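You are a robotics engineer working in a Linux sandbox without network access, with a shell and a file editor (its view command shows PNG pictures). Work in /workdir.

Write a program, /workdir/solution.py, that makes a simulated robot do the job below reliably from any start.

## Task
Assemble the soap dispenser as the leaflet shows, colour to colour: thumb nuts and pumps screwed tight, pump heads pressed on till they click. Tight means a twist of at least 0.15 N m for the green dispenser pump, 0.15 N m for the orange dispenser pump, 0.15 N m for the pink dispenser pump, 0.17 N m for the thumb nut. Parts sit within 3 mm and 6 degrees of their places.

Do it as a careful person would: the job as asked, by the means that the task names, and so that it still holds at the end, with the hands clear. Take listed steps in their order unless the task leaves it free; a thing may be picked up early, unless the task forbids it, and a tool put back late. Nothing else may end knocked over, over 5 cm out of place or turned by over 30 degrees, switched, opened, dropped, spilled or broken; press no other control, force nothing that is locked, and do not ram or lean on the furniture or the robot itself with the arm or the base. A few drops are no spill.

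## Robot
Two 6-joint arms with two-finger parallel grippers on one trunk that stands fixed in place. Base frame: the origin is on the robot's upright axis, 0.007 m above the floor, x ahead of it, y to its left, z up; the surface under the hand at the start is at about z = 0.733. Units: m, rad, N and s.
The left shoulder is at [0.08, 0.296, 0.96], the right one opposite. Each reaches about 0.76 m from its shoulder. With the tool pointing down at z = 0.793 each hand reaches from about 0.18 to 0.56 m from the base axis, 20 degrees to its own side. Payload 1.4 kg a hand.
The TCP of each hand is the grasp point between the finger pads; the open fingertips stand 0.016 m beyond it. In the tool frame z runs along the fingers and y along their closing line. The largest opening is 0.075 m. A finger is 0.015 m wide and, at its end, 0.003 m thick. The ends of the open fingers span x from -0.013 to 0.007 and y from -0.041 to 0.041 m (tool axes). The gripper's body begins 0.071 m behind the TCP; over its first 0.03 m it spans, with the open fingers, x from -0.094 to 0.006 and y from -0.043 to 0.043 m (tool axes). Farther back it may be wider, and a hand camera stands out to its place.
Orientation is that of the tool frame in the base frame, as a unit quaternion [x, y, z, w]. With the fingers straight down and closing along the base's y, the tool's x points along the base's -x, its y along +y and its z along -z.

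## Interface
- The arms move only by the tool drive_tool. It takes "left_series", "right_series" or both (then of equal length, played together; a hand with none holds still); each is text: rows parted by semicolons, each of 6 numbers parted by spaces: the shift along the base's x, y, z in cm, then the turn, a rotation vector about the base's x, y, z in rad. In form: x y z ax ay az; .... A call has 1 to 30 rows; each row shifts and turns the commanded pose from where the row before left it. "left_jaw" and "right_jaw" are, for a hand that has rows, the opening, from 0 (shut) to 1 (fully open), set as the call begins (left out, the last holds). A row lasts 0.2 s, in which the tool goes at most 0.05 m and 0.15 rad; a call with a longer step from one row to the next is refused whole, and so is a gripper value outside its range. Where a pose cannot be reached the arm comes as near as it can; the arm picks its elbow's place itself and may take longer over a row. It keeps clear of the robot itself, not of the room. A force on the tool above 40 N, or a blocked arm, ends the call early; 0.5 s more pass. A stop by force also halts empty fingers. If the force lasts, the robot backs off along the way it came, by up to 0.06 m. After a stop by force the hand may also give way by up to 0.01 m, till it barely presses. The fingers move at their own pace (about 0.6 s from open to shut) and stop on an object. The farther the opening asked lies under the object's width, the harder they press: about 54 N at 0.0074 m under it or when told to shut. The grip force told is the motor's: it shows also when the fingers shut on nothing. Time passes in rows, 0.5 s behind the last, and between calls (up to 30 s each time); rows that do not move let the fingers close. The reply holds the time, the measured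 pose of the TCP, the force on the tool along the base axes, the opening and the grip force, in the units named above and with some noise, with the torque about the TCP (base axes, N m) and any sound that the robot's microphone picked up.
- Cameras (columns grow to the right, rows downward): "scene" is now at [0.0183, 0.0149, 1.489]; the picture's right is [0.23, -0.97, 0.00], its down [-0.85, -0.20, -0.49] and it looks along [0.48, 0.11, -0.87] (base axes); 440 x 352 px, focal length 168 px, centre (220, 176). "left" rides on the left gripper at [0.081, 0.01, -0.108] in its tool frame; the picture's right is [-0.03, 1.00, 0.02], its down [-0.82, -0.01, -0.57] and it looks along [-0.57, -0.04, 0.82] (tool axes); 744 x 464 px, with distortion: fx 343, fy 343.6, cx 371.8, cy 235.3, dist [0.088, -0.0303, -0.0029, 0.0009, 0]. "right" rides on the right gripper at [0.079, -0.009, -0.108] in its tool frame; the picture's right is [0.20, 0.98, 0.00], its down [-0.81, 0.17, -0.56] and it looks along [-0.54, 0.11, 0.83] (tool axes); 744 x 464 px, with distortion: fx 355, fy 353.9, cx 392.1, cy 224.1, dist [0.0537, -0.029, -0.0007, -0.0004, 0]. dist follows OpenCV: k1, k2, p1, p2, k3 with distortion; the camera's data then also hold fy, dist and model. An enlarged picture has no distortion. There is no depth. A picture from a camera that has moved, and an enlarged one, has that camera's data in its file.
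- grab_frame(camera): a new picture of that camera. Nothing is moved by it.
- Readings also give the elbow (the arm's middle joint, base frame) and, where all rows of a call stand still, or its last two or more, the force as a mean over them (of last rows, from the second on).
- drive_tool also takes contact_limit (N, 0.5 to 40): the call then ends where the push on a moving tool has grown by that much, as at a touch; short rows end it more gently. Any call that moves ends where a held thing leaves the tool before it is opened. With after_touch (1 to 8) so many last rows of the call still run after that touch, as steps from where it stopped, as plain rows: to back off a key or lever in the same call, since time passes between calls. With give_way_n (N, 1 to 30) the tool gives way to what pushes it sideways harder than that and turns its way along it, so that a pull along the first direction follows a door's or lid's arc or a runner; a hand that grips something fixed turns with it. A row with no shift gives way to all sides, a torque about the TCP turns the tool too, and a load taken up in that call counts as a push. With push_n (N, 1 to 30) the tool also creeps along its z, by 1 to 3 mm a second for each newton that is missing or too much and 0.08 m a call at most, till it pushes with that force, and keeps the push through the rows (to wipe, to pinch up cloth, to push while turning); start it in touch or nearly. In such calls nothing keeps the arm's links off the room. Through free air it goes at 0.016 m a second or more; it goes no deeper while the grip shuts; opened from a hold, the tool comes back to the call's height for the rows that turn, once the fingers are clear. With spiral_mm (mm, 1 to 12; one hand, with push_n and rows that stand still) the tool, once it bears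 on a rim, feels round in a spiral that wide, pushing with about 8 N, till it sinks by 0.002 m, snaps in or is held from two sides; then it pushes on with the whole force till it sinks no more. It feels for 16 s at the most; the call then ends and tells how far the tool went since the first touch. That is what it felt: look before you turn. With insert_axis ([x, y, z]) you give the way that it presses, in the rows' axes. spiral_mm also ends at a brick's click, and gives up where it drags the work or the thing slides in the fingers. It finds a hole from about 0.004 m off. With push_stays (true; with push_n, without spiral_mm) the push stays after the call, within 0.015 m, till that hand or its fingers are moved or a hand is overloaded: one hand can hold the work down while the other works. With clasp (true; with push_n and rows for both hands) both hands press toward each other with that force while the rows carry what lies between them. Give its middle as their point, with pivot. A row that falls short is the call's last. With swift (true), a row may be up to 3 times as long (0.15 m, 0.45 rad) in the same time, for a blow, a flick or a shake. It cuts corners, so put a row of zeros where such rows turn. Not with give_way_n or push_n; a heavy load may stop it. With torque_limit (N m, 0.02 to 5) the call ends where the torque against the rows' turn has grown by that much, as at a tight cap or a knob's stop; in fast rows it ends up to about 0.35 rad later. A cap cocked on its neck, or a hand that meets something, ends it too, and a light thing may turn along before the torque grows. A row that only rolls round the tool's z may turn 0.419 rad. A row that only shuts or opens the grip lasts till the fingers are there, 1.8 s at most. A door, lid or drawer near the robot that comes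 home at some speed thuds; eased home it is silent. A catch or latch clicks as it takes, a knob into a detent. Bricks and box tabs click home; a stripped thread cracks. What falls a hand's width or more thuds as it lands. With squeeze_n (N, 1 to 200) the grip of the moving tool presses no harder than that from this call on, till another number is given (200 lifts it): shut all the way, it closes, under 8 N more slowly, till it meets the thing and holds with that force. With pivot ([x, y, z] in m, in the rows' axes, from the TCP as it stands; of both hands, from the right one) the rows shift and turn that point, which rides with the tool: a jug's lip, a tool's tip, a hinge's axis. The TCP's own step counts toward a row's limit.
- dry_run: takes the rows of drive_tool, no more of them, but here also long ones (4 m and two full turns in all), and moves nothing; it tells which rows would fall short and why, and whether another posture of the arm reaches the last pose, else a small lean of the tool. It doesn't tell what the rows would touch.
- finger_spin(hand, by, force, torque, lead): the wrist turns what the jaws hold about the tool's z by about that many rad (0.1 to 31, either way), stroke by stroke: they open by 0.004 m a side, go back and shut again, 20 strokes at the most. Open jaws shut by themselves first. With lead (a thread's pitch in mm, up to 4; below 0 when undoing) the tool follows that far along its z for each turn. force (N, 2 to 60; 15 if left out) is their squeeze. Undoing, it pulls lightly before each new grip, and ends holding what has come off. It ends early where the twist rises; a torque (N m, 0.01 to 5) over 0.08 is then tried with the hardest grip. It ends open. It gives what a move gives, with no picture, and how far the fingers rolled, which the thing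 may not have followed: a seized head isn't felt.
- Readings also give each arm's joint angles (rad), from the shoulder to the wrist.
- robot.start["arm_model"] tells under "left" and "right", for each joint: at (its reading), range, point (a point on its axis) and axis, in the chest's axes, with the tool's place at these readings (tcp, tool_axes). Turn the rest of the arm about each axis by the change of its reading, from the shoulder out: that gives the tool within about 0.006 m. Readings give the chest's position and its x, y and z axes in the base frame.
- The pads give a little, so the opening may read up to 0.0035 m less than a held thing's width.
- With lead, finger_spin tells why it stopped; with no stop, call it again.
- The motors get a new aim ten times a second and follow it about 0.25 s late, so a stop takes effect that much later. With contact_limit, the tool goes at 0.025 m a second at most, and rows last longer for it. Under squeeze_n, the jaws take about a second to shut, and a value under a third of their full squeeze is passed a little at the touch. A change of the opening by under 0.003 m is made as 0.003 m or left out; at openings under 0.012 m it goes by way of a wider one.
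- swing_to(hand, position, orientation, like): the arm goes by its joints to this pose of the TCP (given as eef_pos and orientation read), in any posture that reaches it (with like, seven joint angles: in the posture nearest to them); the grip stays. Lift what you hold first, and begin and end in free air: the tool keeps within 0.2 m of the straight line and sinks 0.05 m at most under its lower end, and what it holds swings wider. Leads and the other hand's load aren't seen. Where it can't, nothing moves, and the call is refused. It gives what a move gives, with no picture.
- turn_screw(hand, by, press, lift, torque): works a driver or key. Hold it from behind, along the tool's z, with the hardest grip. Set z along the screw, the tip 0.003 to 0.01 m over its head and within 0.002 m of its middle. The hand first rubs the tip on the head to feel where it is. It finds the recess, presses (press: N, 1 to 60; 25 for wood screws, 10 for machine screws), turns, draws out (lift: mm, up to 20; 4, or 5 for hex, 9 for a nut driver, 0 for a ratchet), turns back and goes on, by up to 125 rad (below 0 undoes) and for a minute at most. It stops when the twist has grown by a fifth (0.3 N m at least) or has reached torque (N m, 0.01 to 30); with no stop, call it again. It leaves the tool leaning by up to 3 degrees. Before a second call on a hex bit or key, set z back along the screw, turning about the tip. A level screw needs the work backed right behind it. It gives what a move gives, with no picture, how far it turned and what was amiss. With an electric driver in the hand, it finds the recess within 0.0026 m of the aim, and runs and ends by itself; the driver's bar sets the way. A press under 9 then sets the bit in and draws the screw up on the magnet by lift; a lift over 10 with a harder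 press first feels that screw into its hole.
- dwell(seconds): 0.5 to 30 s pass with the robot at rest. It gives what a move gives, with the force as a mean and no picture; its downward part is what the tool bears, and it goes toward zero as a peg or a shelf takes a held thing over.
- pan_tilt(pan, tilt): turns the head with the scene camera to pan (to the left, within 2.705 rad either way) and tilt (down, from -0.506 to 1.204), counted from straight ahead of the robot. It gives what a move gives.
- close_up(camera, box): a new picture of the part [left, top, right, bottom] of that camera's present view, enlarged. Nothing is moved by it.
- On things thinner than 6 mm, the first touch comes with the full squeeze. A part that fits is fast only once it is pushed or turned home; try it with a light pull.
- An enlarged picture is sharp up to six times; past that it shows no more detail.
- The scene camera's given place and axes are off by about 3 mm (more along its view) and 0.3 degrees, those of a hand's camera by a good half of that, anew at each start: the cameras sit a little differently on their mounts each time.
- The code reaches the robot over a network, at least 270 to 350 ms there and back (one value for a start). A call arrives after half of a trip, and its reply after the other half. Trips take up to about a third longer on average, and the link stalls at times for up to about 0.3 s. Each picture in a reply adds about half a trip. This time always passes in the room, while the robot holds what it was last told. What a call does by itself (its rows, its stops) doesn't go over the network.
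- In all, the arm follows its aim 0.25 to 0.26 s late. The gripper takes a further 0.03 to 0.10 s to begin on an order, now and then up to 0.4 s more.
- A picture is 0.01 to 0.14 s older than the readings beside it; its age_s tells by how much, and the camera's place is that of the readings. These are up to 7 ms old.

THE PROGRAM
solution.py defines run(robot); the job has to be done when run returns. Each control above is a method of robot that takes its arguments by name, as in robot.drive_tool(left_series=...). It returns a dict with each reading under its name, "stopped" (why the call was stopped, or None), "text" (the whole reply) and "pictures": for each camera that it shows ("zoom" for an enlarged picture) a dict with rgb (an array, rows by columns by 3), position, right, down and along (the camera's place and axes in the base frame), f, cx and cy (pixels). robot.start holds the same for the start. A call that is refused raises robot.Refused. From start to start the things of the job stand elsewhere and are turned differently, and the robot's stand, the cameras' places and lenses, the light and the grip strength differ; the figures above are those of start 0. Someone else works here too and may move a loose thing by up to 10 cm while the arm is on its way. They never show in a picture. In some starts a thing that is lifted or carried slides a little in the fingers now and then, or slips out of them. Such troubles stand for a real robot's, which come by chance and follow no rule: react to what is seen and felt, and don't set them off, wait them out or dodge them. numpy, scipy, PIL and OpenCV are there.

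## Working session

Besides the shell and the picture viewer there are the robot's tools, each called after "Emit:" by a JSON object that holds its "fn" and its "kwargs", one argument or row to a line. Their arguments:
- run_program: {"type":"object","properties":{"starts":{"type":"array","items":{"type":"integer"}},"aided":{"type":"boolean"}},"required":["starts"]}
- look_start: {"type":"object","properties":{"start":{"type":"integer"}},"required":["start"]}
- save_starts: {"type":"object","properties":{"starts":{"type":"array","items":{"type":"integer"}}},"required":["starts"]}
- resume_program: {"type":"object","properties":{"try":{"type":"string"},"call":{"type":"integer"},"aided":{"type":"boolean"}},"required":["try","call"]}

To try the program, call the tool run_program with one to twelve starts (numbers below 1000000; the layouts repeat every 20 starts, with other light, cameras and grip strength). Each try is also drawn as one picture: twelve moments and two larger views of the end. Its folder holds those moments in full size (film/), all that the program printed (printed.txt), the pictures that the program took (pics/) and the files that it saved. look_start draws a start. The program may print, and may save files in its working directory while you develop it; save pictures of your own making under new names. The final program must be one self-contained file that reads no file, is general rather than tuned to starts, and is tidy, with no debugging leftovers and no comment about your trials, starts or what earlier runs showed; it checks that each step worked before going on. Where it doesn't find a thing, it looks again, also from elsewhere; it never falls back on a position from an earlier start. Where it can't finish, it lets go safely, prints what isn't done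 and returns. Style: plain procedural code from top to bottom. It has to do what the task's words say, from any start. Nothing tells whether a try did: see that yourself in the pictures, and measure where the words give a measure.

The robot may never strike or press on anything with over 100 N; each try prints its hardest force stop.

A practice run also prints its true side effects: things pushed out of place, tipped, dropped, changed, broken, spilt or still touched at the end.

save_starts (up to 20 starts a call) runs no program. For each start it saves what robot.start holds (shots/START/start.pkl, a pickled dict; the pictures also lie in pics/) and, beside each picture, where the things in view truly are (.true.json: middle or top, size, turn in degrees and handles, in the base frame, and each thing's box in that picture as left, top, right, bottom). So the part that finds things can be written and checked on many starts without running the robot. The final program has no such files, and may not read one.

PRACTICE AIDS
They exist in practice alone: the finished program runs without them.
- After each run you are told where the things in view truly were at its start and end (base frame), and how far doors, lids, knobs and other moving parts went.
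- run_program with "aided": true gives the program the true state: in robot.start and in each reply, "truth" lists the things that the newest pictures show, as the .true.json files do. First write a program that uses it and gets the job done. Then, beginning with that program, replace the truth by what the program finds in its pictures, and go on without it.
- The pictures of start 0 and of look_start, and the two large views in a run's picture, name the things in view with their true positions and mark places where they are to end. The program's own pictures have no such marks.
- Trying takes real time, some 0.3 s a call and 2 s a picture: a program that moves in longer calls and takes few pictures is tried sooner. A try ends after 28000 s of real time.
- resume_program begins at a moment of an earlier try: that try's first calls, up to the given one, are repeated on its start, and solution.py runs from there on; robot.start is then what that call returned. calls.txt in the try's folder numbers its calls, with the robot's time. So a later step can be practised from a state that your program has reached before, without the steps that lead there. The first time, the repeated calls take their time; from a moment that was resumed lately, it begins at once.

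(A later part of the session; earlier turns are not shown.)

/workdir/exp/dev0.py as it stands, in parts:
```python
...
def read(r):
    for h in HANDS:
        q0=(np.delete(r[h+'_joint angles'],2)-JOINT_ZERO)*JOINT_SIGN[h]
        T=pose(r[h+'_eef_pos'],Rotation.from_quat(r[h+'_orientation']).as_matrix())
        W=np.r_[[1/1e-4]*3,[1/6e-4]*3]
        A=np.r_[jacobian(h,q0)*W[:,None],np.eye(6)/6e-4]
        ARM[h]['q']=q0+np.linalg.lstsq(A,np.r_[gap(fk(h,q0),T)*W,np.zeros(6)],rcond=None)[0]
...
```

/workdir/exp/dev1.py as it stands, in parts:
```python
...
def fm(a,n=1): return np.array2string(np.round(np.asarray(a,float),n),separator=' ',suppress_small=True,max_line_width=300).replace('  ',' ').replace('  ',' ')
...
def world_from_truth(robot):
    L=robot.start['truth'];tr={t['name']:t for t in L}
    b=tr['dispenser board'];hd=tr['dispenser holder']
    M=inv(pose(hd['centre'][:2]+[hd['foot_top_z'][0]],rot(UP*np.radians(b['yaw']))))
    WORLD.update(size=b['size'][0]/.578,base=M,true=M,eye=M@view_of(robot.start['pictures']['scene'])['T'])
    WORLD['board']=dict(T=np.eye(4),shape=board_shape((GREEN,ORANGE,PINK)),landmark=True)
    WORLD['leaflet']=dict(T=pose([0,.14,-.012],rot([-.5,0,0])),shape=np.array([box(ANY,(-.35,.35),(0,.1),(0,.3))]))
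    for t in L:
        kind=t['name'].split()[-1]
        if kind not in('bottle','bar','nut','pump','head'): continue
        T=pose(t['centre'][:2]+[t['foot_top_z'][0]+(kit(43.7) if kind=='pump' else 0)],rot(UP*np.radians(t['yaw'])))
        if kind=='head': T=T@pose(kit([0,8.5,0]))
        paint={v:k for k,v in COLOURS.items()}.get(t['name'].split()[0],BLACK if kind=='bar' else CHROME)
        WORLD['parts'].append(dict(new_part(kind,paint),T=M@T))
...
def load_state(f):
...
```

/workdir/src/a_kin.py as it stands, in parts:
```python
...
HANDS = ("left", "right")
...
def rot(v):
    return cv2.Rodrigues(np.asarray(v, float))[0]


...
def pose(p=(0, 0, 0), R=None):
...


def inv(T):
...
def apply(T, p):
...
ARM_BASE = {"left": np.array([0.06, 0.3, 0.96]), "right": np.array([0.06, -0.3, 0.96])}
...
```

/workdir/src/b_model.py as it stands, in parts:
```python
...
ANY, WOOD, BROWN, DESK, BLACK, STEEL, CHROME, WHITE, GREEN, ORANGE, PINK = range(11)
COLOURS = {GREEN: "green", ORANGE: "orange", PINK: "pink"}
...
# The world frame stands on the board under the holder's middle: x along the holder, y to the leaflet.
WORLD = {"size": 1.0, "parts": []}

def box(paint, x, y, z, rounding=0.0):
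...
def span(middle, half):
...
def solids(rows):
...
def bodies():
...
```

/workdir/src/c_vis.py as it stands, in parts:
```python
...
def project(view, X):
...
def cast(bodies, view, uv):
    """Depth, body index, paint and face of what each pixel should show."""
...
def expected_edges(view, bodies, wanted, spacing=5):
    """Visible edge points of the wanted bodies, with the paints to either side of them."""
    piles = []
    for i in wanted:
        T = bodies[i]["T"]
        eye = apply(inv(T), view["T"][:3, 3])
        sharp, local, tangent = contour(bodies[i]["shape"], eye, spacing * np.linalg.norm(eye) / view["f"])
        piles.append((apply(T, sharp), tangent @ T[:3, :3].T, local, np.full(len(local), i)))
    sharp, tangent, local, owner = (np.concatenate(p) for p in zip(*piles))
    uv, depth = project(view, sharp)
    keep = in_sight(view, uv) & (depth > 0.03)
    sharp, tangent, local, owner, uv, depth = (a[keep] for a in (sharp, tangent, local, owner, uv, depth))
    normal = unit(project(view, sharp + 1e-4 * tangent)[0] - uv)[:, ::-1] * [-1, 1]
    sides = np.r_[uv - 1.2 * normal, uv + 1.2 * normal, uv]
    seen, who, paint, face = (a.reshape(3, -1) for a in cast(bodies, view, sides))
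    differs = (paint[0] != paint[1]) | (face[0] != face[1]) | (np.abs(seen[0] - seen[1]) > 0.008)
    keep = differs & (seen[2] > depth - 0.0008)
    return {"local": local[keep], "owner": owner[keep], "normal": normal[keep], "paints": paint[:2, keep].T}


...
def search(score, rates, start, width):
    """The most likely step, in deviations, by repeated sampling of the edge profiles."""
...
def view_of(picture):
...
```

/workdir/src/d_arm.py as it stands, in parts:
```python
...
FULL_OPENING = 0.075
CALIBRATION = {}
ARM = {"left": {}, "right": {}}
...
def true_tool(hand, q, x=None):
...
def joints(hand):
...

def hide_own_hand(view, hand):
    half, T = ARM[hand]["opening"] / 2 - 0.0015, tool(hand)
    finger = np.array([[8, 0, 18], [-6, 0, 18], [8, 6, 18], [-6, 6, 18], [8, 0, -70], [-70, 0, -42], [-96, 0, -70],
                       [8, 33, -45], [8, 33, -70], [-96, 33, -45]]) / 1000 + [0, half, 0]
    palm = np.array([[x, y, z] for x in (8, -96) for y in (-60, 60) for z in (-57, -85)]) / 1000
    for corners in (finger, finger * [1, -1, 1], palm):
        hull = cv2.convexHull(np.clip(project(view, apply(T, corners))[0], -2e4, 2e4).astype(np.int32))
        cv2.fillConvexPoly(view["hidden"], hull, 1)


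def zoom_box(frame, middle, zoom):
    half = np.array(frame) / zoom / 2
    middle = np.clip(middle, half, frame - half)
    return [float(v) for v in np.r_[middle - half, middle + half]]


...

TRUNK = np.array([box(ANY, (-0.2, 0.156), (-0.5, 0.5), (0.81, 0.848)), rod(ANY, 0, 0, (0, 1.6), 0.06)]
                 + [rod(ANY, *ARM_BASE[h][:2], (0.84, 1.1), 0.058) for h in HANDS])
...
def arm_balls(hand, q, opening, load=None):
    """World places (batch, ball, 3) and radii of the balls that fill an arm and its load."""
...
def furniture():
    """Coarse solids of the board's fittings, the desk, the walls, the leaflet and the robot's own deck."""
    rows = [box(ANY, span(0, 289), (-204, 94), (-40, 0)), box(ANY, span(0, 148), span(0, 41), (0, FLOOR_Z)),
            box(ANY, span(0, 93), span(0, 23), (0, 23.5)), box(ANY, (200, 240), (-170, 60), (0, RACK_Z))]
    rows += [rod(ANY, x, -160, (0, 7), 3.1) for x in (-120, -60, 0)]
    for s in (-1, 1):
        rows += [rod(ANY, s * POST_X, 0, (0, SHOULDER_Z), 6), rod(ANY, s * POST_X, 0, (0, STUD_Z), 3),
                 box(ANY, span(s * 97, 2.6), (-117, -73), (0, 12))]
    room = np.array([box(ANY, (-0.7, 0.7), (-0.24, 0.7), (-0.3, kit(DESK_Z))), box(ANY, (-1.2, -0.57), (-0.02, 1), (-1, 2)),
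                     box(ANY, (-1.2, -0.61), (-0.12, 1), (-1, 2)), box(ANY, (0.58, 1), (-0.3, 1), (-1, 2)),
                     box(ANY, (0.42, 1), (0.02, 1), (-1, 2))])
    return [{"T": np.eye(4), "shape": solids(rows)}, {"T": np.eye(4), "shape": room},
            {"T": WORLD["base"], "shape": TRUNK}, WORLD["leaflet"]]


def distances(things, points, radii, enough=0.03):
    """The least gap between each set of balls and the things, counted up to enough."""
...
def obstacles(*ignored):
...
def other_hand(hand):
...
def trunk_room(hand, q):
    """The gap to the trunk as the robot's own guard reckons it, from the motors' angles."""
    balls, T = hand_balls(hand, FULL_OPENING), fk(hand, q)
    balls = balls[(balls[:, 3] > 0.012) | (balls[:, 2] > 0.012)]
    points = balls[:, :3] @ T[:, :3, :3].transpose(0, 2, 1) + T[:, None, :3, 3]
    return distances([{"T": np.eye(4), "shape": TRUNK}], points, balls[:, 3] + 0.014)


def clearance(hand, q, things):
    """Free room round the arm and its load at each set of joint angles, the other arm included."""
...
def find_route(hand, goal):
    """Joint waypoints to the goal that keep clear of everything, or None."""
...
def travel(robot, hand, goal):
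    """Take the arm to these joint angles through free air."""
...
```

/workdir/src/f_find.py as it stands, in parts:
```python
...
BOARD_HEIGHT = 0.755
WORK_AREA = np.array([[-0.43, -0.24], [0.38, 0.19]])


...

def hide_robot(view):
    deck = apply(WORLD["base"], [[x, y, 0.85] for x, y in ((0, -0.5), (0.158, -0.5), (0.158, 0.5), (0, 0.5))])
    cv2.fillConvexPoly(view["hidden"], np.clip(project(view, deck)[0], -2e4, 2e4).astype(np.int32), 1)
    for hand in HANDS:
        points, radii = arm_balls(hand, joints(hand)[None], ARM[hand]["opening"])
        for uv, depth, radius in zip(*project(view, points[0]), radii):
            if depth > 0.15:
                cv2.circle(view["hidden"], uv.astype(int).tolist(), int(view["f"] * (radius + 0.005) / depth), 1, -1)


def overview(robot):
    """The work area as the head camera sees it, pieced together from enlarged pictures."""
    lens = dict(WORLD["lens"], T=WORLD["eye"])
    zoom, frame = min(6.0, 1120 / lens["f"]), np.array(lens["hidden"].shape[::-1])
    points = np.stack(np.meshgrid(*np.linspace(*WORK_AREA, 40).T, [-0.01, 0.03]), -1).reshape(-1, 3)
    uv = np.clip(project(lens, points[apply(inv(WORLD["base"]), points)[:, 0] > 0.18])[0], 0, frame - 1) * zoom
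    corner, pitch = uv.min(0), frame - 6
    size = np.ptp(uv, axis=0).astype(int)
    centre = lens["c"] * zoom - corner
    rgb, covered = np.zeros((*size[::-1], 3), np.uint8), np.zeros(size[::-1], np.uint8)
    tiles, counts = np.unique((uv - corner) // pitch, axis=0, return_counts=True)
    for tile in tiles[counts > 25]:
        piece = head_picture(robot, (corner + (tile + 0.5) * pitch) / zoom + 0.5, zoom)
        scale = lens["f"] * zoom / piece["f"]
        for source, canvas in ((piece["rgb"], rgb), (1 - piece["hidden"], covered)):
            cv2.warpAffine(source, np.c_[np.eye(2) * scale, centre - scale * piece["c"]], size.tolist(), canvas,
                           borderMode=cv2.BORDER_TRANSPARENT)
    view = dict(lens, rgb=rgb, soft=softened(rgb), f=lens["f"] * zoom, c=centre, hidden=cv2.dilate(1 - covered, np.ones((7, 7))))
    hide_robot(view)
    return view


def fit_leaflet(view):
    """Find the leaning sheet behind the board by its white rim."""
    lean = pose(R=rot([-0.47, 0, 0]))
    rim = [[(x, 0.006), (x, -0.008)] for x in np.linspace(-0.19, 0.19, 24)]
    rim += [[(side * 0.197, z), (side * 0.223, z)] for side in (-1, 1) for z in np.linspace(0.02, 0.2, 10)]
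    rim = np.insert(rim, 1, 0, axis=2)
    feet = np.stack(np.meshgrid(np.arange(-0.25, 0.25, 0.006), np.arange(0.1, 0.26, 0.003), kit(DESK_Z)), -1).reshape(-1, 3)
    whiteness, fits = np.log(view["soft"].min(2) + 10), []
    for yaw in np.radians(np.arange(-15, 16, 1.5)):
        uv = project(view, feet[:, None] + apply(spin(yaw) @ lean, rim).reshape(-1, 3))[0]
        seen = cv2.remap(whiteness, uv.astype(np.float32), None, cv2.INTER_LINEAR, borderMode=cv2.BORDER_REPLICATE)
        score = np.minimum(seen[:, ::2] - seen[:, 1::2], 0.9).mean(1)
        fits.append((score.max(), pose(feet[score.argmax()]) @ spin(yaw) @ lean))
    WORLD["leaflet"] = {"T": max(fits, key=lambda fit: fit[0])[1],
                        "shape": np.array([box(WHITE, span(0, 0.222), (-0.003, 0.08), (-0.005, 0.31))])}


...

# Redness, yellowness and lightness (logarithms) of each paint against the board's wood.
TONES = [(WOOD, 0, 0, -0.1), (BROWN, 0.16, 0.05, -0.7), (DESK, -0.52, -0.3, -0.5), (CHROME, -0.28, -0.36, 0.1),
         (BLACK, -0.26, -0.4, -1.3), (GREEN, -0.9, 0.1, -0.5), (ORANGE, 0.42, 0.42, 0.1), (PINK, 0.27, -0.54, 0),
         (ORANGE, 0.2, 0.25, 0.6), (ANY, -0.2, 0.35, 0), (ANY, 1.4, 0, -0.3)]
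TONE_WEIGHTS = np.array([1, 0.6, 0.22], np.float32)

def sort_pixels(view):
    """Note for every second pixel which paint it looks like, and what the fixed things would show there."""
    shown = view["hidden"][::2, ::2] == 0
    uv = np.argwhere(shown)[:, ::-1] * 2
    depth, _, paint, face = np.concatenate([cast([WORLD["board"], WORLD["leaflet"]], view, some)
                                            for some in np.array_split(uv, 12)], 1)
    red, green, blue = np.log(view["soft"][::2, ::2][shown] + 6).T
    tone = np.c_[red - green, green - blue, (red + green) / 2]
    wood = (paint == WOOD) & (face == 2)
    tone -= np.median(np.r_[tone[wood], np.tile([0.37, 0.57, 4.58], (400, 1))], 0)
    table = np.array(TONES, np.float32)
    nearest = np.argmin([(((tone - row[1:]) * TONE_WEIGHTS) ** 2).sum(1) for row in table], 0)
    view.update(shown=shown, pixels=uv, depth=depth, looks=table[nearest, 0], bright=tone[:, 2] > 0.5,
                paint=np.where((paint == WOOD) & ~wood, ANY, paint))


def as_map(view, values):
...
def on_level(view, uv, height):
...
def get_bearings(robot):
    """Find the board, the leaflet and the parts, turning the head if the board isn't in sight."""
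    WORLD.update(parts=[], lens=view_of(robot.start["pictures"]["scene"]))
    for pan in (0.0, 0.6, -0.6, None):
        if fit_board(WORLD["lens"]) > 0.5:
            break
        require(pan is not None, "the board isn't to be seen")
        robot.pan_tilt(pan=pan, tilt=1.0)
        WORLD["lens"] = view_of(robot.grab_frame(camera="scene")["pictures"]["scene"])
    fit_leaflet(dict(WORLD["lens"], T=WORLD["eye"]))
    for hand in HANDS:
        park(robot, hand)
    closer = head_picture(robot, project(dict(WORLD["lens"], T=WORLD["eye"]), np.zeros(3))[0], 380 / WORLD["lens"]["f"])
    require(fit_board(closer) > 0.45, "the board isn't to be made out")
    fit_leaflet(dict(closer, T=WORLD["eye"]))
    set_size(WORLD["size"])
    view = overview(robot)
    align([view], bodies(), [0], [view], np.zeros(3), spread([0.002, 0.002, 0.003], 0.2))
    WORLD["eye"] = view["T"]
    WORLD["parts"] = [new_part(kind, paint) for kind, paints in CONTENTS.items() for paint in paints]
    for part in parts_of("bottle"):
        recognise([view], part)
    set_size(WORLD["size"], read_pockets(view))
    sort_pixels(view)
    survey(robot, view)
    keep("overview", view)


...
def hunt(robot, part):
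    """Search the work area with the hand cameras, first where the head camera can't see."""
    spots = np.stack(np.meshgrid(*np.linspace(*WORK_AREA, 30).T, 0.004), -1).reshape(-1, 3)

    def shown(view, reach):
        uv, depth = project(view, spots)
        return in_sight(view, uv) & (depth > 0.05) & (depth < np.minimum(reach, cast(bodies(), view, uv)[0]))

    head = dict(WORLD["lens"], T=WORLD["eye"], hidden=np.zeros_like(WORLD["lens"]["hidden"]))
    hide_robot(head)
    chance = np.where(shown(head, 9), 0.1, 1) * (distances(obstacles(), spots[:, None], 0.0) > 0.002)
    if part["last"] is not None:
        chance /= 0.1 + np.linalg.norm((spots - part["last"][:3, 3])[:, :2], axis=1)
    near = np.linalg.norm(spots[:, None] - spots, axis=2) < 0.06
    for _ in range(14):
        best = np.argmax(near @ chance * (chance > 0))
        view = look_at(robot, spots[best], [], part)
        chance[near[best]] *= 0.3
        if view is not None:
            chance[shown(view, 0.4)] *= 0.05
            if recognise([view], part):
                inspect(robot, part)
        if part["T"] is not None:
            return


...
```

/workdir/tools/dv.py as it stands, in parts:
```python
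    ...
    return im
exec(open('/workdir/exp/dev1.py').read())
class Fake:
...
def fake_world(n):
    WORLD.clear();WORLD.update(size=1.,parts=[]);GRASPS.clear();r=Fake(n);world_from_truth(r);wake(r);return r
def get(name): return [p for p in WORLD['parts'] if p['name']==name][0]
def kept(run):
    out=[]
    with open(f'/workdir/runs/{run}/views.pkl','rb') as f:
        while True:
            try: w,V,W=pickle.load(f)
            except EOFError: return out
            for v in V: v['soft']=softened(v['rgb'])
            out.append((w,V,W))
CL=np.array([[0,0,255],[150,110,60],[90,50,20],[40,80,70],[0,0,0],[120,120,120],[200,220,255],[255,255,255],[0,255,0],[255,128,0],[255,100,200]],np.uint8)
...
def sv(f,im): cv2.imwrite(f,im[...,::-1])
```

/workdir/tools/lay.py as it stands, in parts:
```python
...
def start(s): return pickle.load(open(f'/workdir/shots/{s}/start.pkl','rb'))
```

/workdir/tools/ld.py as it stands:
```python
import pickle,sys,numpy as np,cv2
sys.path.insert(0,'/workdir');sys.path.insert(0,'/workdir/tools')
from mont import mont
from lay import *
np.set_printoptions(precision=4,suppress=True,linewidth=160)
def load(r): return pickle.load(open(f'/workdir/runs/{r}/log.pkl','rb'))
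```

View /tmp/c.png

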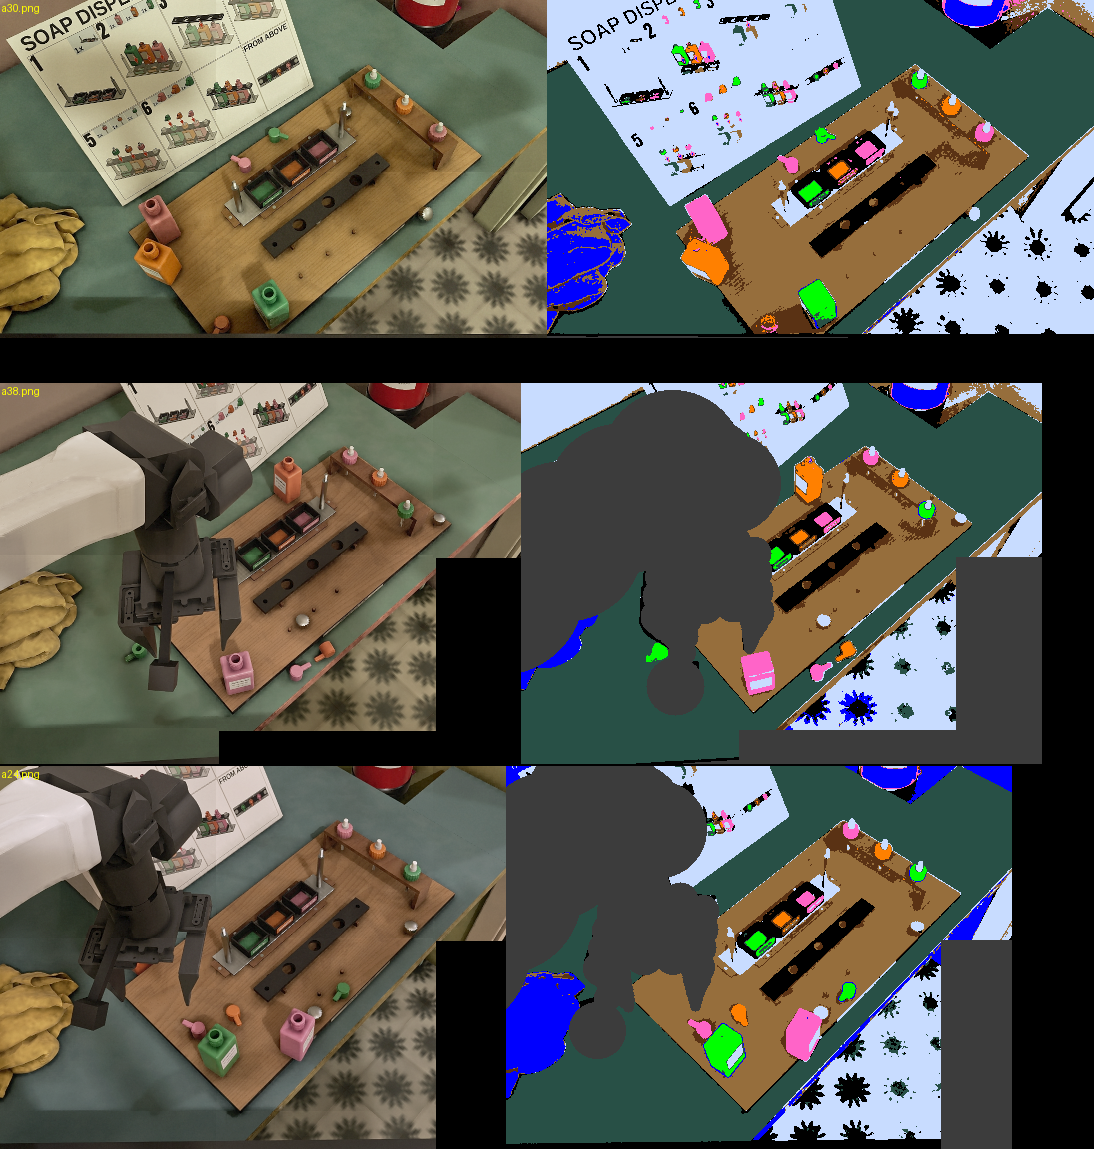

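```bash
cd /workdir/tools && python3 -c "
from dv import *
for r in (38,24,21):
  fake_world(r%20);w,V,W=kept('017_start%d'%r)[0];WORLD.update(W);WORLD['parts']=[]
  hand='left';side=1
  q = np.array([[side * turn, -0.3, 0.4, 1.3, 0, 0] for turn in np.arange(0.7, -0.2, -0.1)])
  room = distances(obstacles(), *arm_balls(hand, q, FULL_OPENING), 0.06);print(r,fm(room*1e3,0),fm(apply(WORLD['base'],ARM_BASE[hand]),2))
  goal = q[np.argmax(room >= room.max() - 0.003)]
  p=np.linspace(joints(hand),goal,10);print(fm(joints(hand),2),fm(clearance(hand,p,obstacles())*1e3,0),fm(trunk_room(hand,p)*1e3,0),find_route(hand,goal))
"; head -12 ../runs/017_start38/calls.txt | cut -c1-150
```

```text
38 [-89. -66. -49. -29. -13. -7. -3. -0. -0.] [-0.58 -0.16 0.21]
[-0.58 0.33 -0.08 1.31 -0.01 -0.57] [ 30. 30. 30. 20. 7. 1. 3. -1. -2. -13.] [ 30. 30. 30. 30. 30. 30. 30. 16. 0. -13.] None
24 [-47. -27. -10. 3. 2. 1. 1. -0. -1.] [-0.57 -0.15 0.2 ]
[-0.68 0.13 -0.07 1.5 -0.01 -0.68] [30. 30. 20. 9. 2. -1. 3. 2. -1. -7.] [30. 30. 30. 30. 30. 30. 29. 15. 3. -7.] None
21 [-31. -19. -16. -14. -20. -25. -31. -36. -40.] [-0.55 -0.08 0.2 ]
[-0.73 0.22 -0.16 1.5 0.01 -0.72] [ 30. 30. 27. 15. 10. 7. -3. -10. -13. -16.] [ 30. 30. 30. 30. 30. 30. 30. 14. -2. -16.] None
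1 4.1 s drive_tool
2 4.4 s close_up
3 5.6 s close_up
4 6.1 s close_up
5 6.5 s close_up
6 7.0 s close_up
7 7.4 s close_up
8 7.9 s close_up
9 19.9 s drive_tool
10 20.2 s close_up
11 27.3 s drive_tool
12 27.6 s close_up
```

```bash
cd /workdir/tools && python3 -c "
from dv import *
K=kept('017_start26');ims=[]
for j,i in ((0,0),(1,1),(1,0),(2,0),(2,1),(3,0)):
  w,V,W=K[j];WORLD.update(W);v=V[i]
  im=(255*(v['rgb']/255.)**.5).astype(np.uint8)
  for x,z,c in ((.156,.848,(255,0,0)),(.156,.81,(0,255,0)),(.17,.848,(0,255,255))):
    uv,d=project(v,apply(WORLD['base'],[[x,y,z] for y in np.arange(-.5,.5,.01)]))
    for u in uv[d>.03]: cv2.circle(im,u.astype(int).clip(-1e4,1e4).astype(int).tolist(),1,c,-1)
  print(fm(apply(inv(WORLD['base']),v['T'][:3,3]),3))
  ims.append(im[-464:,:744])
sv('/tmp/c.png',np.concatenate([np.concatenate(ims[:2],1),np.concatenate(ims[2:4],1)]))
"
```

```text
[0.019 0.01 1.489]
[0.123 0.152 0.947]
[0.255 0.12 0.964]
[0.242 0.175 0.965]
[0.111 0.097 0.981]
[0.245 0.161 0.971]Traceback (most recent call last):
  File "<string>", line 12, in <module>
    sv('/tmp/c.png',np.concatenate([np.concatenate(ims[:2],1),np.concatenate(ims[2:4],1)]))
                                    ~~~~~~~~~~~~~~^^^^^^^^^^^
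ValueError: all the input array dimensions except for the concatenation axis must match exactly, but along dimension 0, the array at index 0 has size 464 and the array at index 1 has size 462
```

View /tmp/c.png

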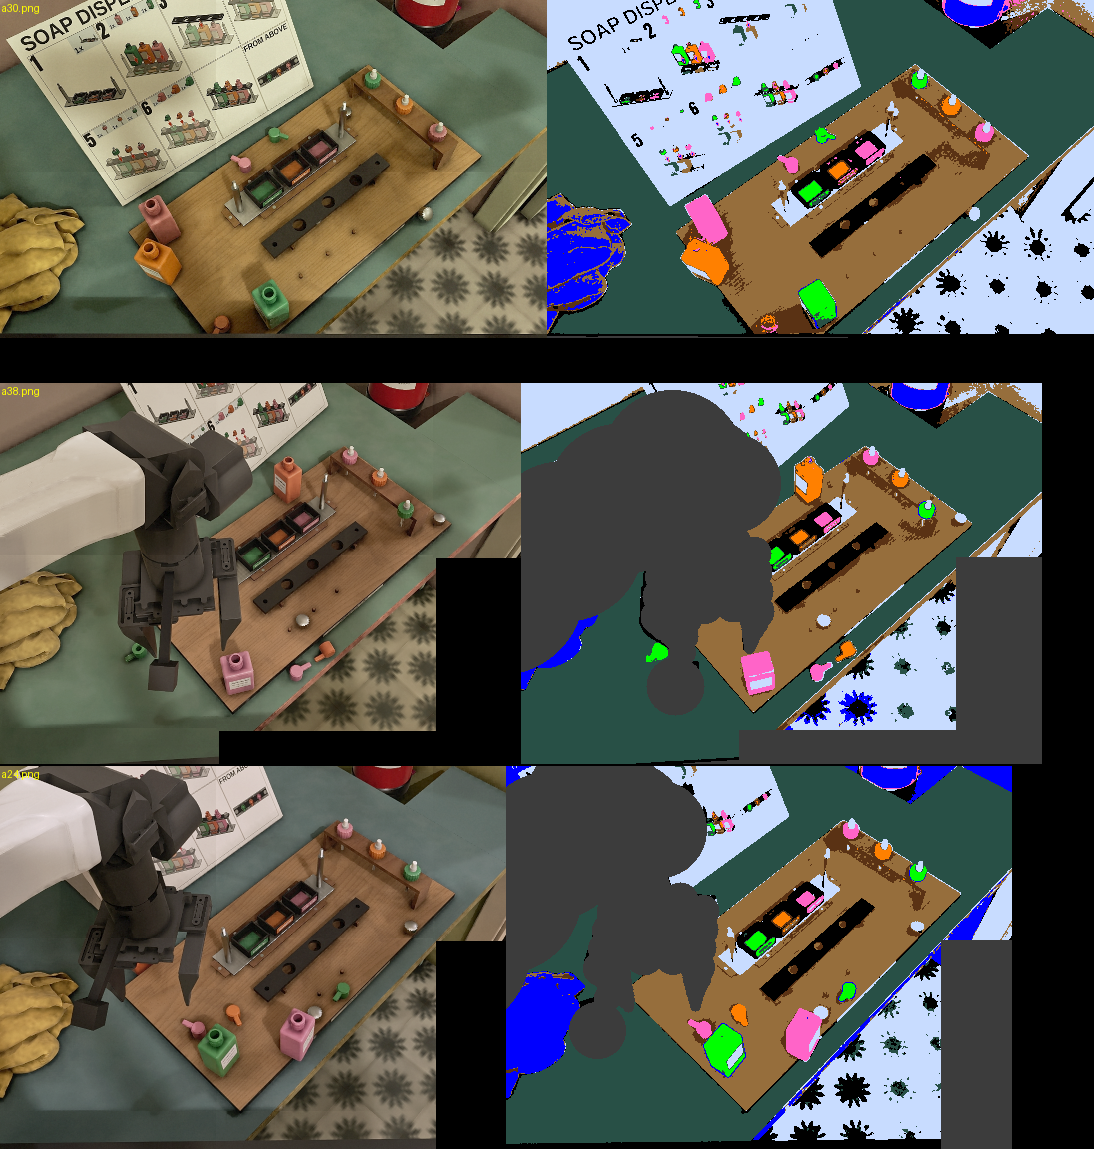

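```bash
cd /workdir/tools && python3 -c "
from dv import *
K=kept('017_start26');ims=[]
for j,i in ((0,0),(1,1),(1,0)):
  w,V,W=K[j];WORLD.update(W);v=V[i]
  im=(255*(v['rgb']/255.)**.5).astype(np.uint8)
  for x,z,c in ((.156,.848,(255,0,0)),(.156,.81,(0,255,0)),(.17,.848,(0,255,255))):
    uv,d=project(v,apply(WORLD['base'],[[x,y,z] for y in np.arange(-.5,.5,.01)]))
    for u in uv[d>.03]: cv2.circle(im,u.astype(int).clip(-1e4,1e4).astype(int).tolist(),2,c,-1)
  ims.append(im[-300:,200:600] if j==0 else im[:300,:400])
sv('/tmp/c.png',np.concatenate(ims,1))
"
```

```text
(no output)
```

View /tmp/c.png

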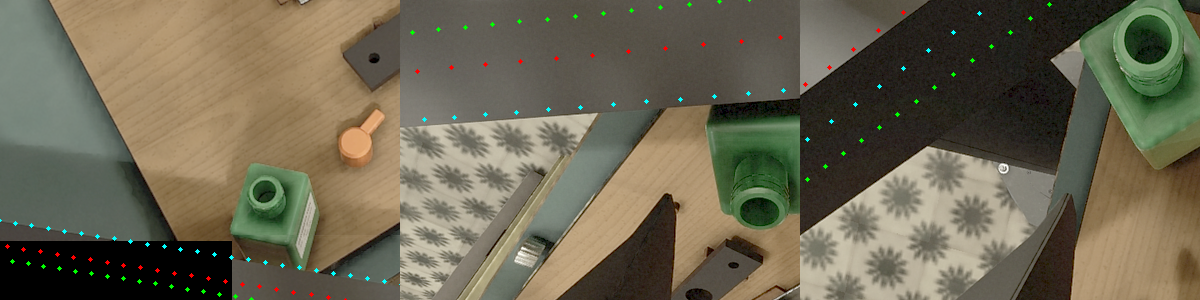

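```bash
cd /workdir/tools && python3 -c "
from dv import *
for r in (21,22,24,26,28,30,34,35,37,38,39):
  load_state('/workdir/runs/017_start%d/state_cal.pkl'%r);x=CALIBRATION['x']
  v=dict(WORLD['lens'],T=WORLD['eye']);xs=np.arange(.12,.21,.002);out=[]
  for y0 in (-.12,.0,.1):
    X=apply(WORLD['base'],np.array([[[a,y,.848] for a in xs] for y in np.linspace(y0-.04,y0+.04,20)]))
    p=cv2.remap(v['soft'],project(v,X)[0].astype(np.float32),None,cv2.INTER_LINEAR).mean(0)
    d=np.linalg.norm(np.diff(np.log(p+5),axis=0),axis=1);out.append(xs[d.argmax()]+.001)
  print(r,fm(x[12:15]*1e3,0),fm(x[42:45]*1e3,0),fm(out,3),fm(apply(inv(WORLD['base']),WORLD['eye'][:3,3]),3),'%.3f'%x[-1])
"
```

```text
21 [ 9. -1. -8.] [ 7. -5. -8.] [0.163 0.201 0.189] [ 0.017 -0.008 1.486] -0.007
22 [-2. 3. 2.] [-3. -2. 2.] [0.163 0.161 0.163] [0.021 0.006 1.49 ] 0.016
24 [ 8. -5. -5.] [-8. -2. -1.] [0.171 0.179 0.169] [ 0.024 -0.001 1.492] 0.002
26 [ 7. -3. -4.] [ 2. -2. -2.] [0.167 0.167 0.181] [0.019 0.01 1.489] -0.004
28 [ 1. 7. -7.] [-7. 4. -5.] [0.159 0.159 0.193] [0.014 0.016 1.485] -0.000
30 [10. 3. -7.] [-6. -0. -4.] [0.163 0.205 0.163] [0.018 0.001 1.487] -0.007
34 [-20. -3. 0.] [15. 1. -6.] [0.163 0.161 0.161] [0.019 0.007 1.489] 0.008
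35 [ 7. -3. -4.] [-9. -6. -0.] [0.159 0.159 0.159] [0.019 0.03 1.495] -0.004
37 [-3. -4. -4.] [ 2. -6. -4.] [0.165 0.165 0.165] [0.016 0.013 1.487] -0.005
38 [ 5. 3. -9.] [ 3. -3. -7.] [0.161 0.161 0.163] [ 0.023 -0.005 1.491] -0.021
39 [-6. -5. -4.] [ 8. -4. -4.] [0.163 0.205 0.161] [ 0.018 -0.002 1.487] -0.005
```

```bash
cd /workdir/tools && cat > tones.py <<'E'
from dv import *
import sys
X=[];Y=[]
for run in sys.argv[1:]:
  K=kept(run);load_state('/workdir/runs/%s/state_seen.pkl'%run)
  for w,V,W in K:
    for v in V:
      sort_pixels(v);uv=v['pixels']
      r,g,b=np.log(v['soft'][::2,::2][v['shown']]+6).T;tone=np.c_[r-g,g-b,(r+g)/2]
      tone-=np.median(np.r_[tone[v['paint']==WOOD],np.tile([.37,.57,4.58],(400,1))],0)
      good=[p for p in bodies()[1:]]
      d,o,pa,fa=cast(good+[dict(T=WORLD['base'],shape=TRUNK*[1,1,1,1,1,1.1,1,1,1])],v,uv)
      lab=np.where(d<v['depth'],pa,v['paint']);lab[(lab==CHROME)&~((d<v['depth'])&(fa==2))]=0
      for i,p in enumerate(good):
        m=(o==i)&(lab==p['paint'])
        if m.any() and (v['looks'][m]==p['paint']).mean()<.15: lab[o==i]=0
      for c in (WOOD,BROWN,DESK,BLACK,CHROME,GREEN,ORANGE,PINK):
        m=cv2.erode(as_map(v,lab==c),np.ones((3,3)))[v['shown']]>0
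        if c==DESK: m&=on_level(v,uv,0)[:,0]>-.3
        i=np.random.permutation(np.flatnonzero(m))[:250];X.append(tone[i]);Y.append(np.full(len(i),c))
X=np.concatenate(X);Y=np.concatenate(Y);np.savez('/tmp/tones.npz',X=X,Y=Y)
im=np.full((500,1200,3),128,np.uint8)
for i in np.random.permutation(len(X)):
  x=X[i]
  for u in ((300+x[0]*200,250-x[1]*200),(900+x[0]*200,150-x[2]*130)):
    if 0<=u[0]<1200 and 0<=u[1]<500: im[int(u[1]),int(u[0])]=CL[Y[i]]
for t in TONES:
  for u in ((300+t[1]*200,250-t[2]*200),(900+t[1]*200,150-t[3]*130)): cv2.circle(im,(int(u[0]),int(u[1])),5,(255,0,0),2)
sv('/tmp/c.png',im)
T=np.array(TONES);P=T[np.argmin([(((X-r[1:])*TONE_WEIGHTS)**2).sum(1) for r in T],0),0]
for c in np.unique(Y): print(c,(Y==c).sum(),{int(k):round(float((P[Y==c]==k).mean()),3) for k in np.unique(P[Y==c]) if (P[Y==c]==k).mean()>.004})
E
python3 tones.py 016_start25 017_start21 017_start22 017_start24 017_start28 017_start30 017_start34 017_start35 017_start37 017_start38 017_start39
```

```text
1 41507 {1: 0.905, 2: 0.087, 4: 0.005}
2 37534 {1: 0.425, 2: 0.535, 4: 0.021, 6: 0.004, 8: 0.004, 9: 0.007}
3 42091 {1: 0.005, 3: 0.938, 4: 0.041, 6: 0.014}
4 38394 {2: 0.008, 4: 0.885, 6: 0.101}
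6 13212 {1: 0.016, 4: 0.007, 6: 0.973}
8 31757 {0: 0.018, 3: 0.074, 4: 0.011, 6: 0.01, 8: 0.881}
9 35854 {0: 0.021, 1: 0.037, 2: 0.037, 6: 0.011, 9: 0.87, 10: 0.021}
10 35361 {0: 0.004, 1: 0.011, 2: 0.024, 6: 0.018, 9: 0.008, 10: 0.932}
```

View /tmp/c.png

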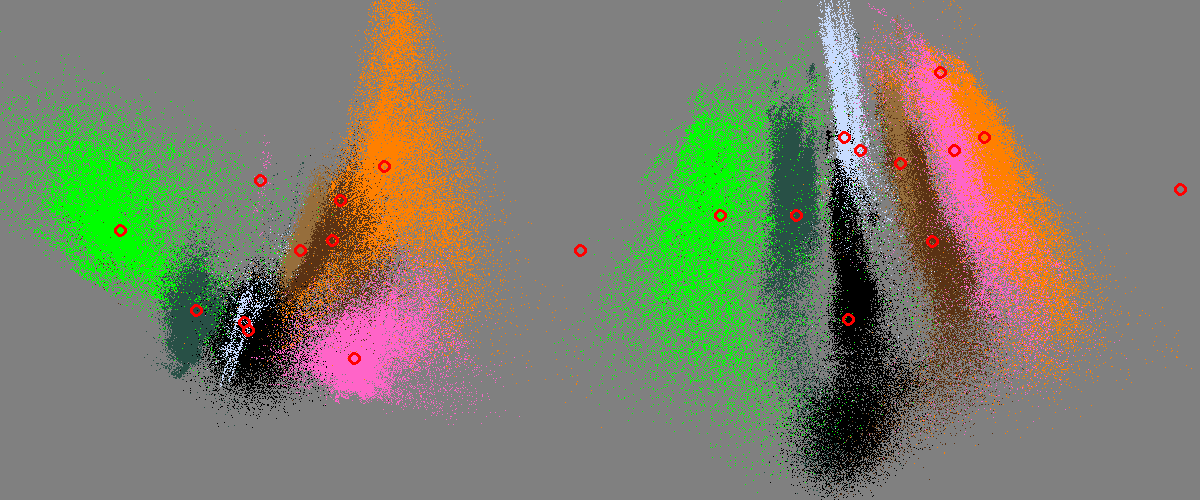

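```bash
cd /workdir/tools && cat > tones2.py <<'E'
from dv import *
from scipy.optimize import minimize
from scipy.special import softmax
D=np.load('/tmp/tones.npz');X,Y=D['X'],D['Y'];S=[]
for run in glob.glob('/workdir/runs/01[67]_*'):
  for w,V,W in kept(run.split('/')[-1]):
    WORLD.update(W)
    for v in V:
      sort_pixels(v);r,g,b=np.log(v['soft'][::2,::2][v['shown']]+6).T;t=np.c_[r-g,g-b,(r+g)/2]
      t-=np.median(np.r_[t[v['paint']==WOOD],np.tile([.37,.57,4.58],(400,1))],0)
      P=on_level(v,v['pixels'],0);m=(P[:,0]<-.36)&(P[:,0]>-.56)&(abs(P[:,1]-.1)<.2)&(t[:,1]>0)&(t[:,0]>-.4)&(t[:,0]<.12+.1*t[:,1]-.1*t[:,2])
      m&=cv2.dilate(as_map(v,cast(bodies()[1:],v,v['pixels'])[1]>=0),np.ones((9,9)))[v['shown']]==0
      if m.sum()>800: S.append(np.random.permutation(t[m])[:500])
S=np.concatenate(S);print(len(S),np.percentile(S,[2,50,98],0))
X=np.r_[X,S];Y=np.r_[Y,np.zeros(len(S),int)];Z=np.where(Y<4,0,Y);w=np.where(Z==0,2.,1.)
T=np.array([(0,0,0,0),(0,.16,.05,-.9),(0,-.52,-.3,-.5),(0,-.2,.35,0),(0,0,1,-.5),(CHROME,-.28,-.36,.3),(BLACK,-.26,-.4,-1.3),(GREEN,-.9,.1,-.3),(GREEN,-.8,.1,-1.3),(ORANGE,.4,.5,.3),(ORANGE,.6,.3,-.8),(PINK,.2,-.54,.3),(PINK,.45,-.45,-.8)])
C=T[:,0];M=C==Z[::3,None];x=X[::3];ww=w[::3]
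def f(p):
    P=p[:-3].reshape(-1,3);a=p[-3:];d=x[:,None]-P;s=softmax(-((d*a)**2).sum(2),1);pr=(s*M).sum(1)+.02
    g=-(s*M-s*(pr-.02)[:,None])/pr[:,None]*ww[:,None]/len(x)
    return -(np.log(pr)*ww).mean()+.002*((P-T[:,1:])**2).sum(),np.r_[((g[...,None]*2*d*a*a).sum(0)+.004*(P-T[:,1:])).ravel(),-(g[...,None]*2*d*d*a).sum((0,1))]
p=minimize(f,np.r_[T[:,1:].ravel(),8,5,2],jac=True,method='L-BFGS-B',options=dict(maxiter=200)).x
P=np.round(p[:-3].reshape(-1,3),2);a=np.round(p[-3:]/p[-3],2);print(np.c_[C,P].tolist(),a)
R=C[(((X[:,None]-P)*a)**2).sum(2).argmin(1)]
for c in np.unique(Y): print(c,{int(k):round(float((R[Y==c]==k).mean()),3) for k in np.unique(R[Y==c]) if (R[Y==c]==k).mean()>.002})
E
python3 tones2.py
```

```text
19500 [[-0.1991  0.073  -1.193 ]
 [-0.0894  0.3995  0.1499]
 [ 0.1133  0.9105  0.7008]]
[[0.0, 0.0, 0.03, -0.19], [0.0, 0.06, 0.44, -0.95], [0.0, -0.5, -0.24, -0.59], [0.0, 0.02, 0.13, -0.06], [0.0, -0.06, 1.0, -0.51], [6.0, -0.12, -0.55, -0.33], [4.0, -0.24, -0.53, -0.65], [8.0, -0.55, 0.22, -0.32], [8.0, -0.88, 0.47, -1.26], [9.0, 0.27, -0.0, 0.22], [9.0, 0.56, 0.85, -0.62], [10.0, 0.03, -0.65, -0.2], [10.0, 0.29, -0.47, 0.01]] [1.   0.53 0.38]
0 {0: 0.999}
1 {0: 0.993, 4: 0.003, 9: 0.002}
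2 {0: 0.972, 4: 0.016, 6: 0.003, 8: 0.004, 9: 0.003}
3 {0: 0.972, 4: 0.02, 6: 0.005, 8: 0.003}
4 {0: 0.041, 4: 0.934, 6: 0.025}
6 {0: 0.026, 4: 0.037, 6: 0.936}
8 {0: 0.056, 4: 0.004, 8: 0.939}
9 {0: 0.041, 6: 0.004, 9: 0.93, 10: 0.024}
10 {0: 0.018, 6: 0.006, 9: 0.011, 10: 0.963}
```

```bash
cd /workdir && cat > tools/ed.py <<'E'
def sub(f,a,b):
    p='/workdir/'+(f if '/' in f else 'src/'+f);s=open(p).read()
    assert s.count(a)==1,(f,s.count(a),a[:70])
    open(p,'w').write(s.replace(a,b))
def redef(f,name,new):
    import re
    p='/workdir/'+(f if '/' in f else 'src/'+f);s=open(p).read()
    m=re.search(r'^def %s\(.*?(?=^\S|\Z)'%name,s,re.S|re.M);assert m,name
    open(p,'w').write((s[:m.start()]+(new.strip('\n')+'\n\n\n' if new else '')+s[m.end():]).rstrip('\n')+'\n')
E
cd tools && python3 - <<'E'
from ed import *
sub('f_find.py','''# Redness, yellowness and lightness (logarithms) of each paint against the board's wood.
TONES = [(WOOD, 0, 0, -0.1), (BROWN, 0.16, 0.05, -0.7), (DESK, -0.52, -0.3, -0.5), (CHROME, -0.28, -0.36, 0.1),
         (BLACK, -0.26, -0.4, -1.3), (GREEN, -0.9, 0.1, -0.5), (ORANGE, 0.42, 0.42, 0.1), (PINK, 0.27, -0.54, 0),
         (ORANGE, 0.2, 0.25, 0.6), (ANY, -0.2, 0.35, 0), (ANY, 1.4, 0, -0.3)]
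TONE_WEIGHTS = np.array([1, 0.6, 0.22], np.float32)''','''# A pixel takes the paint of the nearest row: redness, yellowness and lightness (logarithms) against the board's wood.
TONES = [(ANY, 0, 0.03, -0.19), (ANY, 0.06, 0.44, -0.95), (ANY, -0.5, -0.24, -0.59), (ANY, 0.02, 0.13, -0.06),
         (ANY, -0.06, 1, -0.51), (ANY, 1.6, 0, -0.3), (CHROME, -0.12, -0.55, -0.33), (BLACK, -0.24, -0.53, -0.65),
         (GREEN, -0.55, 0.22, -0.32), (GREEN, -0.88, 0.47, -1.26), (ORANGE, 0.27, 0, 0.22), (ORANGE, 0.56, 0.85, -0.62),
         (PINK, 0.03, -0.65, -0.2), (PINK, 0.29, -0.47, 0.01)]
TONE_WEIGHTS = np.array([1, 0.53, 0.38], np.float32)''')
sub('b_model.py','WORLD = {"size": 1.0, "parts": []}','WORLD = {"size": 1.0, "parts": [], "screens": []}')
sub('c_vis.py','for a in cast(bodies, view, sides))','for a in cast(bodies + WORLD["screens"], view, sides))')
sub('d_arm.py','box(ANY, (-0.2, 0.156), (-0.5, 0.5), (0.81, 0.848))','box(ANY, (-0.2, 0.164), (-0.5, 0.5), (0.805, 0.85))')
sub('d_arm.py','''balls[:, 3] + 0.014)''','''balls[:, 3] + 0.008)''')
sub('d_arm.py','''    return [{"T": np.eye(4), "shape": solids(rows)}, {"T": np.eye(4), "shape": room},
            {"T": WORLD["base"], "shape": TRUNK}, WORLD["leaflet"]]''','''    return [{"T": np.eye(4), "shape": solids(rows)}, {"T": np.eye(4), "shape": room}] + WORLD["screens"]''')
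sub('f_find.py','''    WORLD["leaflet"] = {"T": max(fits, key=lambda fit: fit[0])[1],
                        "shape": np.array([box(WHITE, span(0, 0.222), (-0.003, 0.08), (-0.005, 0.31))])}''','''    sheet = np.array([box(WHITE, span(0, 0.222), (-0.003, 0.08), (-0.005, 0.31))])
    WORLD["screens"] = [{"T": WORLD["base"], "shape": TRUNK}, {"T": max(fits, key=lambda fit: fit[0])[1], "shape": sheet}]''')
sub('f_find.py','cast([WORLD["board"], WORLD["leaflet"]], view, some)','cast([WORLD["board"]] + WORLD["screens"], view, some)')
redef('f_find.py','hide_robot','')
sub('f_find.py','    hide_robot(view)\n','    hide_arms(view, HANDS)\n')
sub('f_find.py','    hide_robot(head)\n','    hide_arms(head, HANDS)\n')
sub('f_find.py','WORLD.update(parts=[], lens=','WORLD.update(parts=[], screens=[], lens=')
sub('f_find.py','[:, 0] > 0.18])','[:, 0] > 0.175])')
sub('d_arm.py','''def zoom_box(''','''def hide_arms(view, hands):
    for hand in hands:
        points, radii = arm_balls(hand, joints(hand)[None], ARM[hand]["opening"])
        for uv, depth, radius in zip(*project(view, points[0]), radii):
            if depth > 0.1:
                cv2.circle(view["hidden"], uv.astype(int).tolist(), int(view["f"] * (radius + 0.005) / depth), 1, -1)


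def zoom_box(''')
sub('d_arm.py','    hide_own_hand(view, hand)\n','    hide_own_hand(view, hand)\n    hide_arms(view, [other_hand(hand)])\n')
redef('d_arm.py','park','''
def rest_posture(hand):
    """The folded posture in which an arm is least in the head camera's and the other arm's way."""
    side, eye = 1 if hand == "left" else -1, WORLD["eye"][:3, 3]
    q = np.array(list(itertools.product(side * np.arange(-0.3, 0.85, 0.1), (-0.6, -0.4, -0.2), np.arange(-0.3, 0.7, 0.15),
                                        (1.1, 1.4), [0], [0])))
    points, radii = arm_balls(hand, q, FULL_OPENING)
    room = np.minimum(distances(furniture(), points, radii, 0.045), (points[..., 2] - radii).min(1) - 0.09)
    shadow = (eye + (points - eye) * eye[2] / (eye[2] - points[..., 2:]))[..., :2]
    intrusion = np.minimum(shadow - WORK_AREA[0], WORK_AREA[1] - shadow).min(2) + 1.5 * radii
    return q[np.argmin(np.maximum(intrusion.max(1), -0.01) - 6 * room + 0.02 * np.abs(q[:, :2]).sum(1))]


def park(robot, hand):
    goal = ARM[hand]["rest"]
    return np.abs(goal - joints(hand)).max() < 0.15 or travel(robot, hand, goal)
''')
sub('f_find.py','WORK_AREA = np.array([[-0.43, -0.24], [0.38, 0.19]])\n','')
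sub('b_model.py','"screens": []}\n','"screens": []}\nWORK_AREA = np.array([[-0.43, -0.24], [0.38, 0.19]])\n')
sub('f_find.py','''    for hand in HANDS:
        park(robot, hand)
    closer''','''    for hand in HANDS:
        ARM[hand]["rest"] = rest_posture(hand)
        park(robot, hand)
    closer''')
sub('exp/dev1.py',"WORLD['leaflet']=dict(T=pose([0,.14,-.012],rot([-.5,0,0])),shape=np.array([box(ANY,(-.35,.35),(0,.1),(0,.3))]))","fit_leaflet(dict(view_of(robot.start['pictures']['scene']),T=WORLD['eye']))")
sub('tools/dv.py',"            out.append((w,V,W))","            if 'leaflet' in W: W['screens']=[dict(T=W['base'],shape=TRUNK),W['leaflet']]\n            out.append((w,V,W))")
sub('tools/dv.py',"WORLD.update(size=1.,parts=[])","WORLD.update(size=1.,parts=[],screens=[],order=tuple(COLOURS))")
E
python3 -c "
from dv import *
for r in range(20):
  fake_world(r);s=''
  for h in HANDS:
    t=time.time();q=rest_posture(h);R=find_route(h,q)
    s+=' %s room %.0f %s at %s %.1fs'%(fm(q[:4],2),1e3*distances(furniture(),*arm_balls(h,q[None],.075),.06)[0],R and len(R),fm(true_tool(h,q)[:3,3],2),time.time()-t)
  print(r,s)
"
```

```text
0  [ 0. -0.2 -0.3 1.1] room 60 1 at [-0.16 0.09 0.47] 0.0s [-0. -0.2 -0.3 1.1] room 60 1 at [ 0.23 -0.36 0.47] 0.0s
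1  [ 0.4 -0.2 0.45 1.1 ] room -7 None at [-0.46 0.13 0.21] 0.6s [-0. -0.2 -0.3 1.1] room 60 1 at [ 0.1 -0.28 0.46] 0.0s
2  [ 0. -0.2 -0.3 1.1] room 60 1 at [-0.29 0.09 0.45] 0.0s [-0. -0.2 -0.3 1.1] room 60 1 at [ 0.18 -0.28 0.45] 0.0s
3  [ 0. -0.2 -0.3 1.1] room 60 1 at [-0.22 0.01 0.46] 0.0s [-0. -0.2 -0.3 1.1] room 60 1 at [ 0.23 -0.39 0.46] 0.0s
4  [ 0.3 -0.6 -0.3 1.1] room 8 None at [-0.47 0.03 0.56] 0.6s [-0. -0.2 -0.3 1.1] room 60 1 at [ 0.08 -0.35 0.46] 0.0s
5  [ 0. -0.2 -0.3 1.1] room 60 1 at [-0.21 0.04 0.47] 0.0s [-0. -0.2 -0.3 1.1] room 60 1 at [ 0.24 -0.35 0.47] 0.0s
6  [ 0. -0.2 -0.3 1.1] room 60 1 at [-0.23 0.06 0.46] 0.0s [-0. -0.2 -0.3 1.1] room 60 1 at [ 0.22 -0.34 0.46] 0.0s
7  [ 0.3 -0.2 -0.3 1.1] room 46 1 at [-0.36 0.14 0.47] 0.0s [-0. -0.2 -0.3 1.1] room 60 1 at [ 0.14 -0.35 0.47] 0.0s
8  [ 0. -0.2 -0.3 1.1] room 60 1 at [-0.21 0.08 0.46] 0.0s [-0. -0.2 -0.3 1.1] room 60 1 at [ 0.18 -0.38 0.46] 0.0s
9  [ 0. -0.2 -0.3 1.1] room 58 1 at [-0.25 0.04 0.47] 0.0s [-0. -0.2 -0.3 1.1] room 60 1 at [ 0.13 -0.43 0.47] 0.0s
10  [ 0. -0.2 -0.3 1.1] room 58 1 at [-0.27 0.13 0.46] 0.0s [-0. -0.2 -0.3 1.1] room 60 1 at [ 0.18 -0.27 0.46] 0.0s
11  [ 0.5 -0.2 -0.15 1.4 ] room 30 1 at [-0.43 0.12 0.37] 0.0s [-0. -0.2 -0.3 1.1] room 60 1 at [ 0.11 -0.37 0.46] 0.0s
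12  [ 0. -0.2 -0.3 1.1] room 60 1 at [-0.16 0.03 0.46] 0.0s [-0. -0.2 -0.3 1.1] room 60 1 at [ 0.22 -0.44 0.46] 0.0s
13  [ 0. -0.2 -0.3 1.1] room 53 1 at [-0.24 0.09 0.46] 0.0s [-0. -0.2 -0.3 1.1] room 60 1 at [ 0.15 -0.37 0.46] 0.0s
14  [ 0. -0.2 -0.3 1.1] room 60 1 at [-0.24 0.05 0.46] 0.0s [-0. -0.2 -0.3 1.1] room 60 1 at [ 0.24 -0.31 0.46] 0.0s
15  [ 0. -0.2 -0.3 1.1] room 60 1 at [-0.2 -0.01 0.47] 0.0s [-0. -0.2 -0.3 1.1] room 60 1 at [ 0.24 -0.42 0.47] 0.0s
16  [ 0. -0.2 -0.3 1.1] room 60 1 at [-0.24 0.01 0.46] 0.0s [-0. -0.2 -0.3 1.1] room 60 1 at [ 0.22 -0.38 0.46] 0.0s
17  [ 0. -0.2 -0.3 1.1] room 60 1 at [-0.2 0.06 0.46] 0.0s [-0. -0.2 -0.3 1.1] room 60 1 at [ 0.21 -0.37 0.46] 0.0s
18  [-0.3 -0.6 -0.3 1.1] room 17 None at [-0.43 -0.07 0.57] 0.5s [-0. -0.2 -0.3 1.1] room 60 1 at [ 0.08 -0.29 0.47] 0.0s
19  [ 0. -0.2 -0.3 1.1] room 60 1 at [-0.22 0.15 0.46] 0.0s [-0. -0.2 -0.3 1.1] room 60 1 at [ 0.21 -0.27 0.46] 0.0s
```

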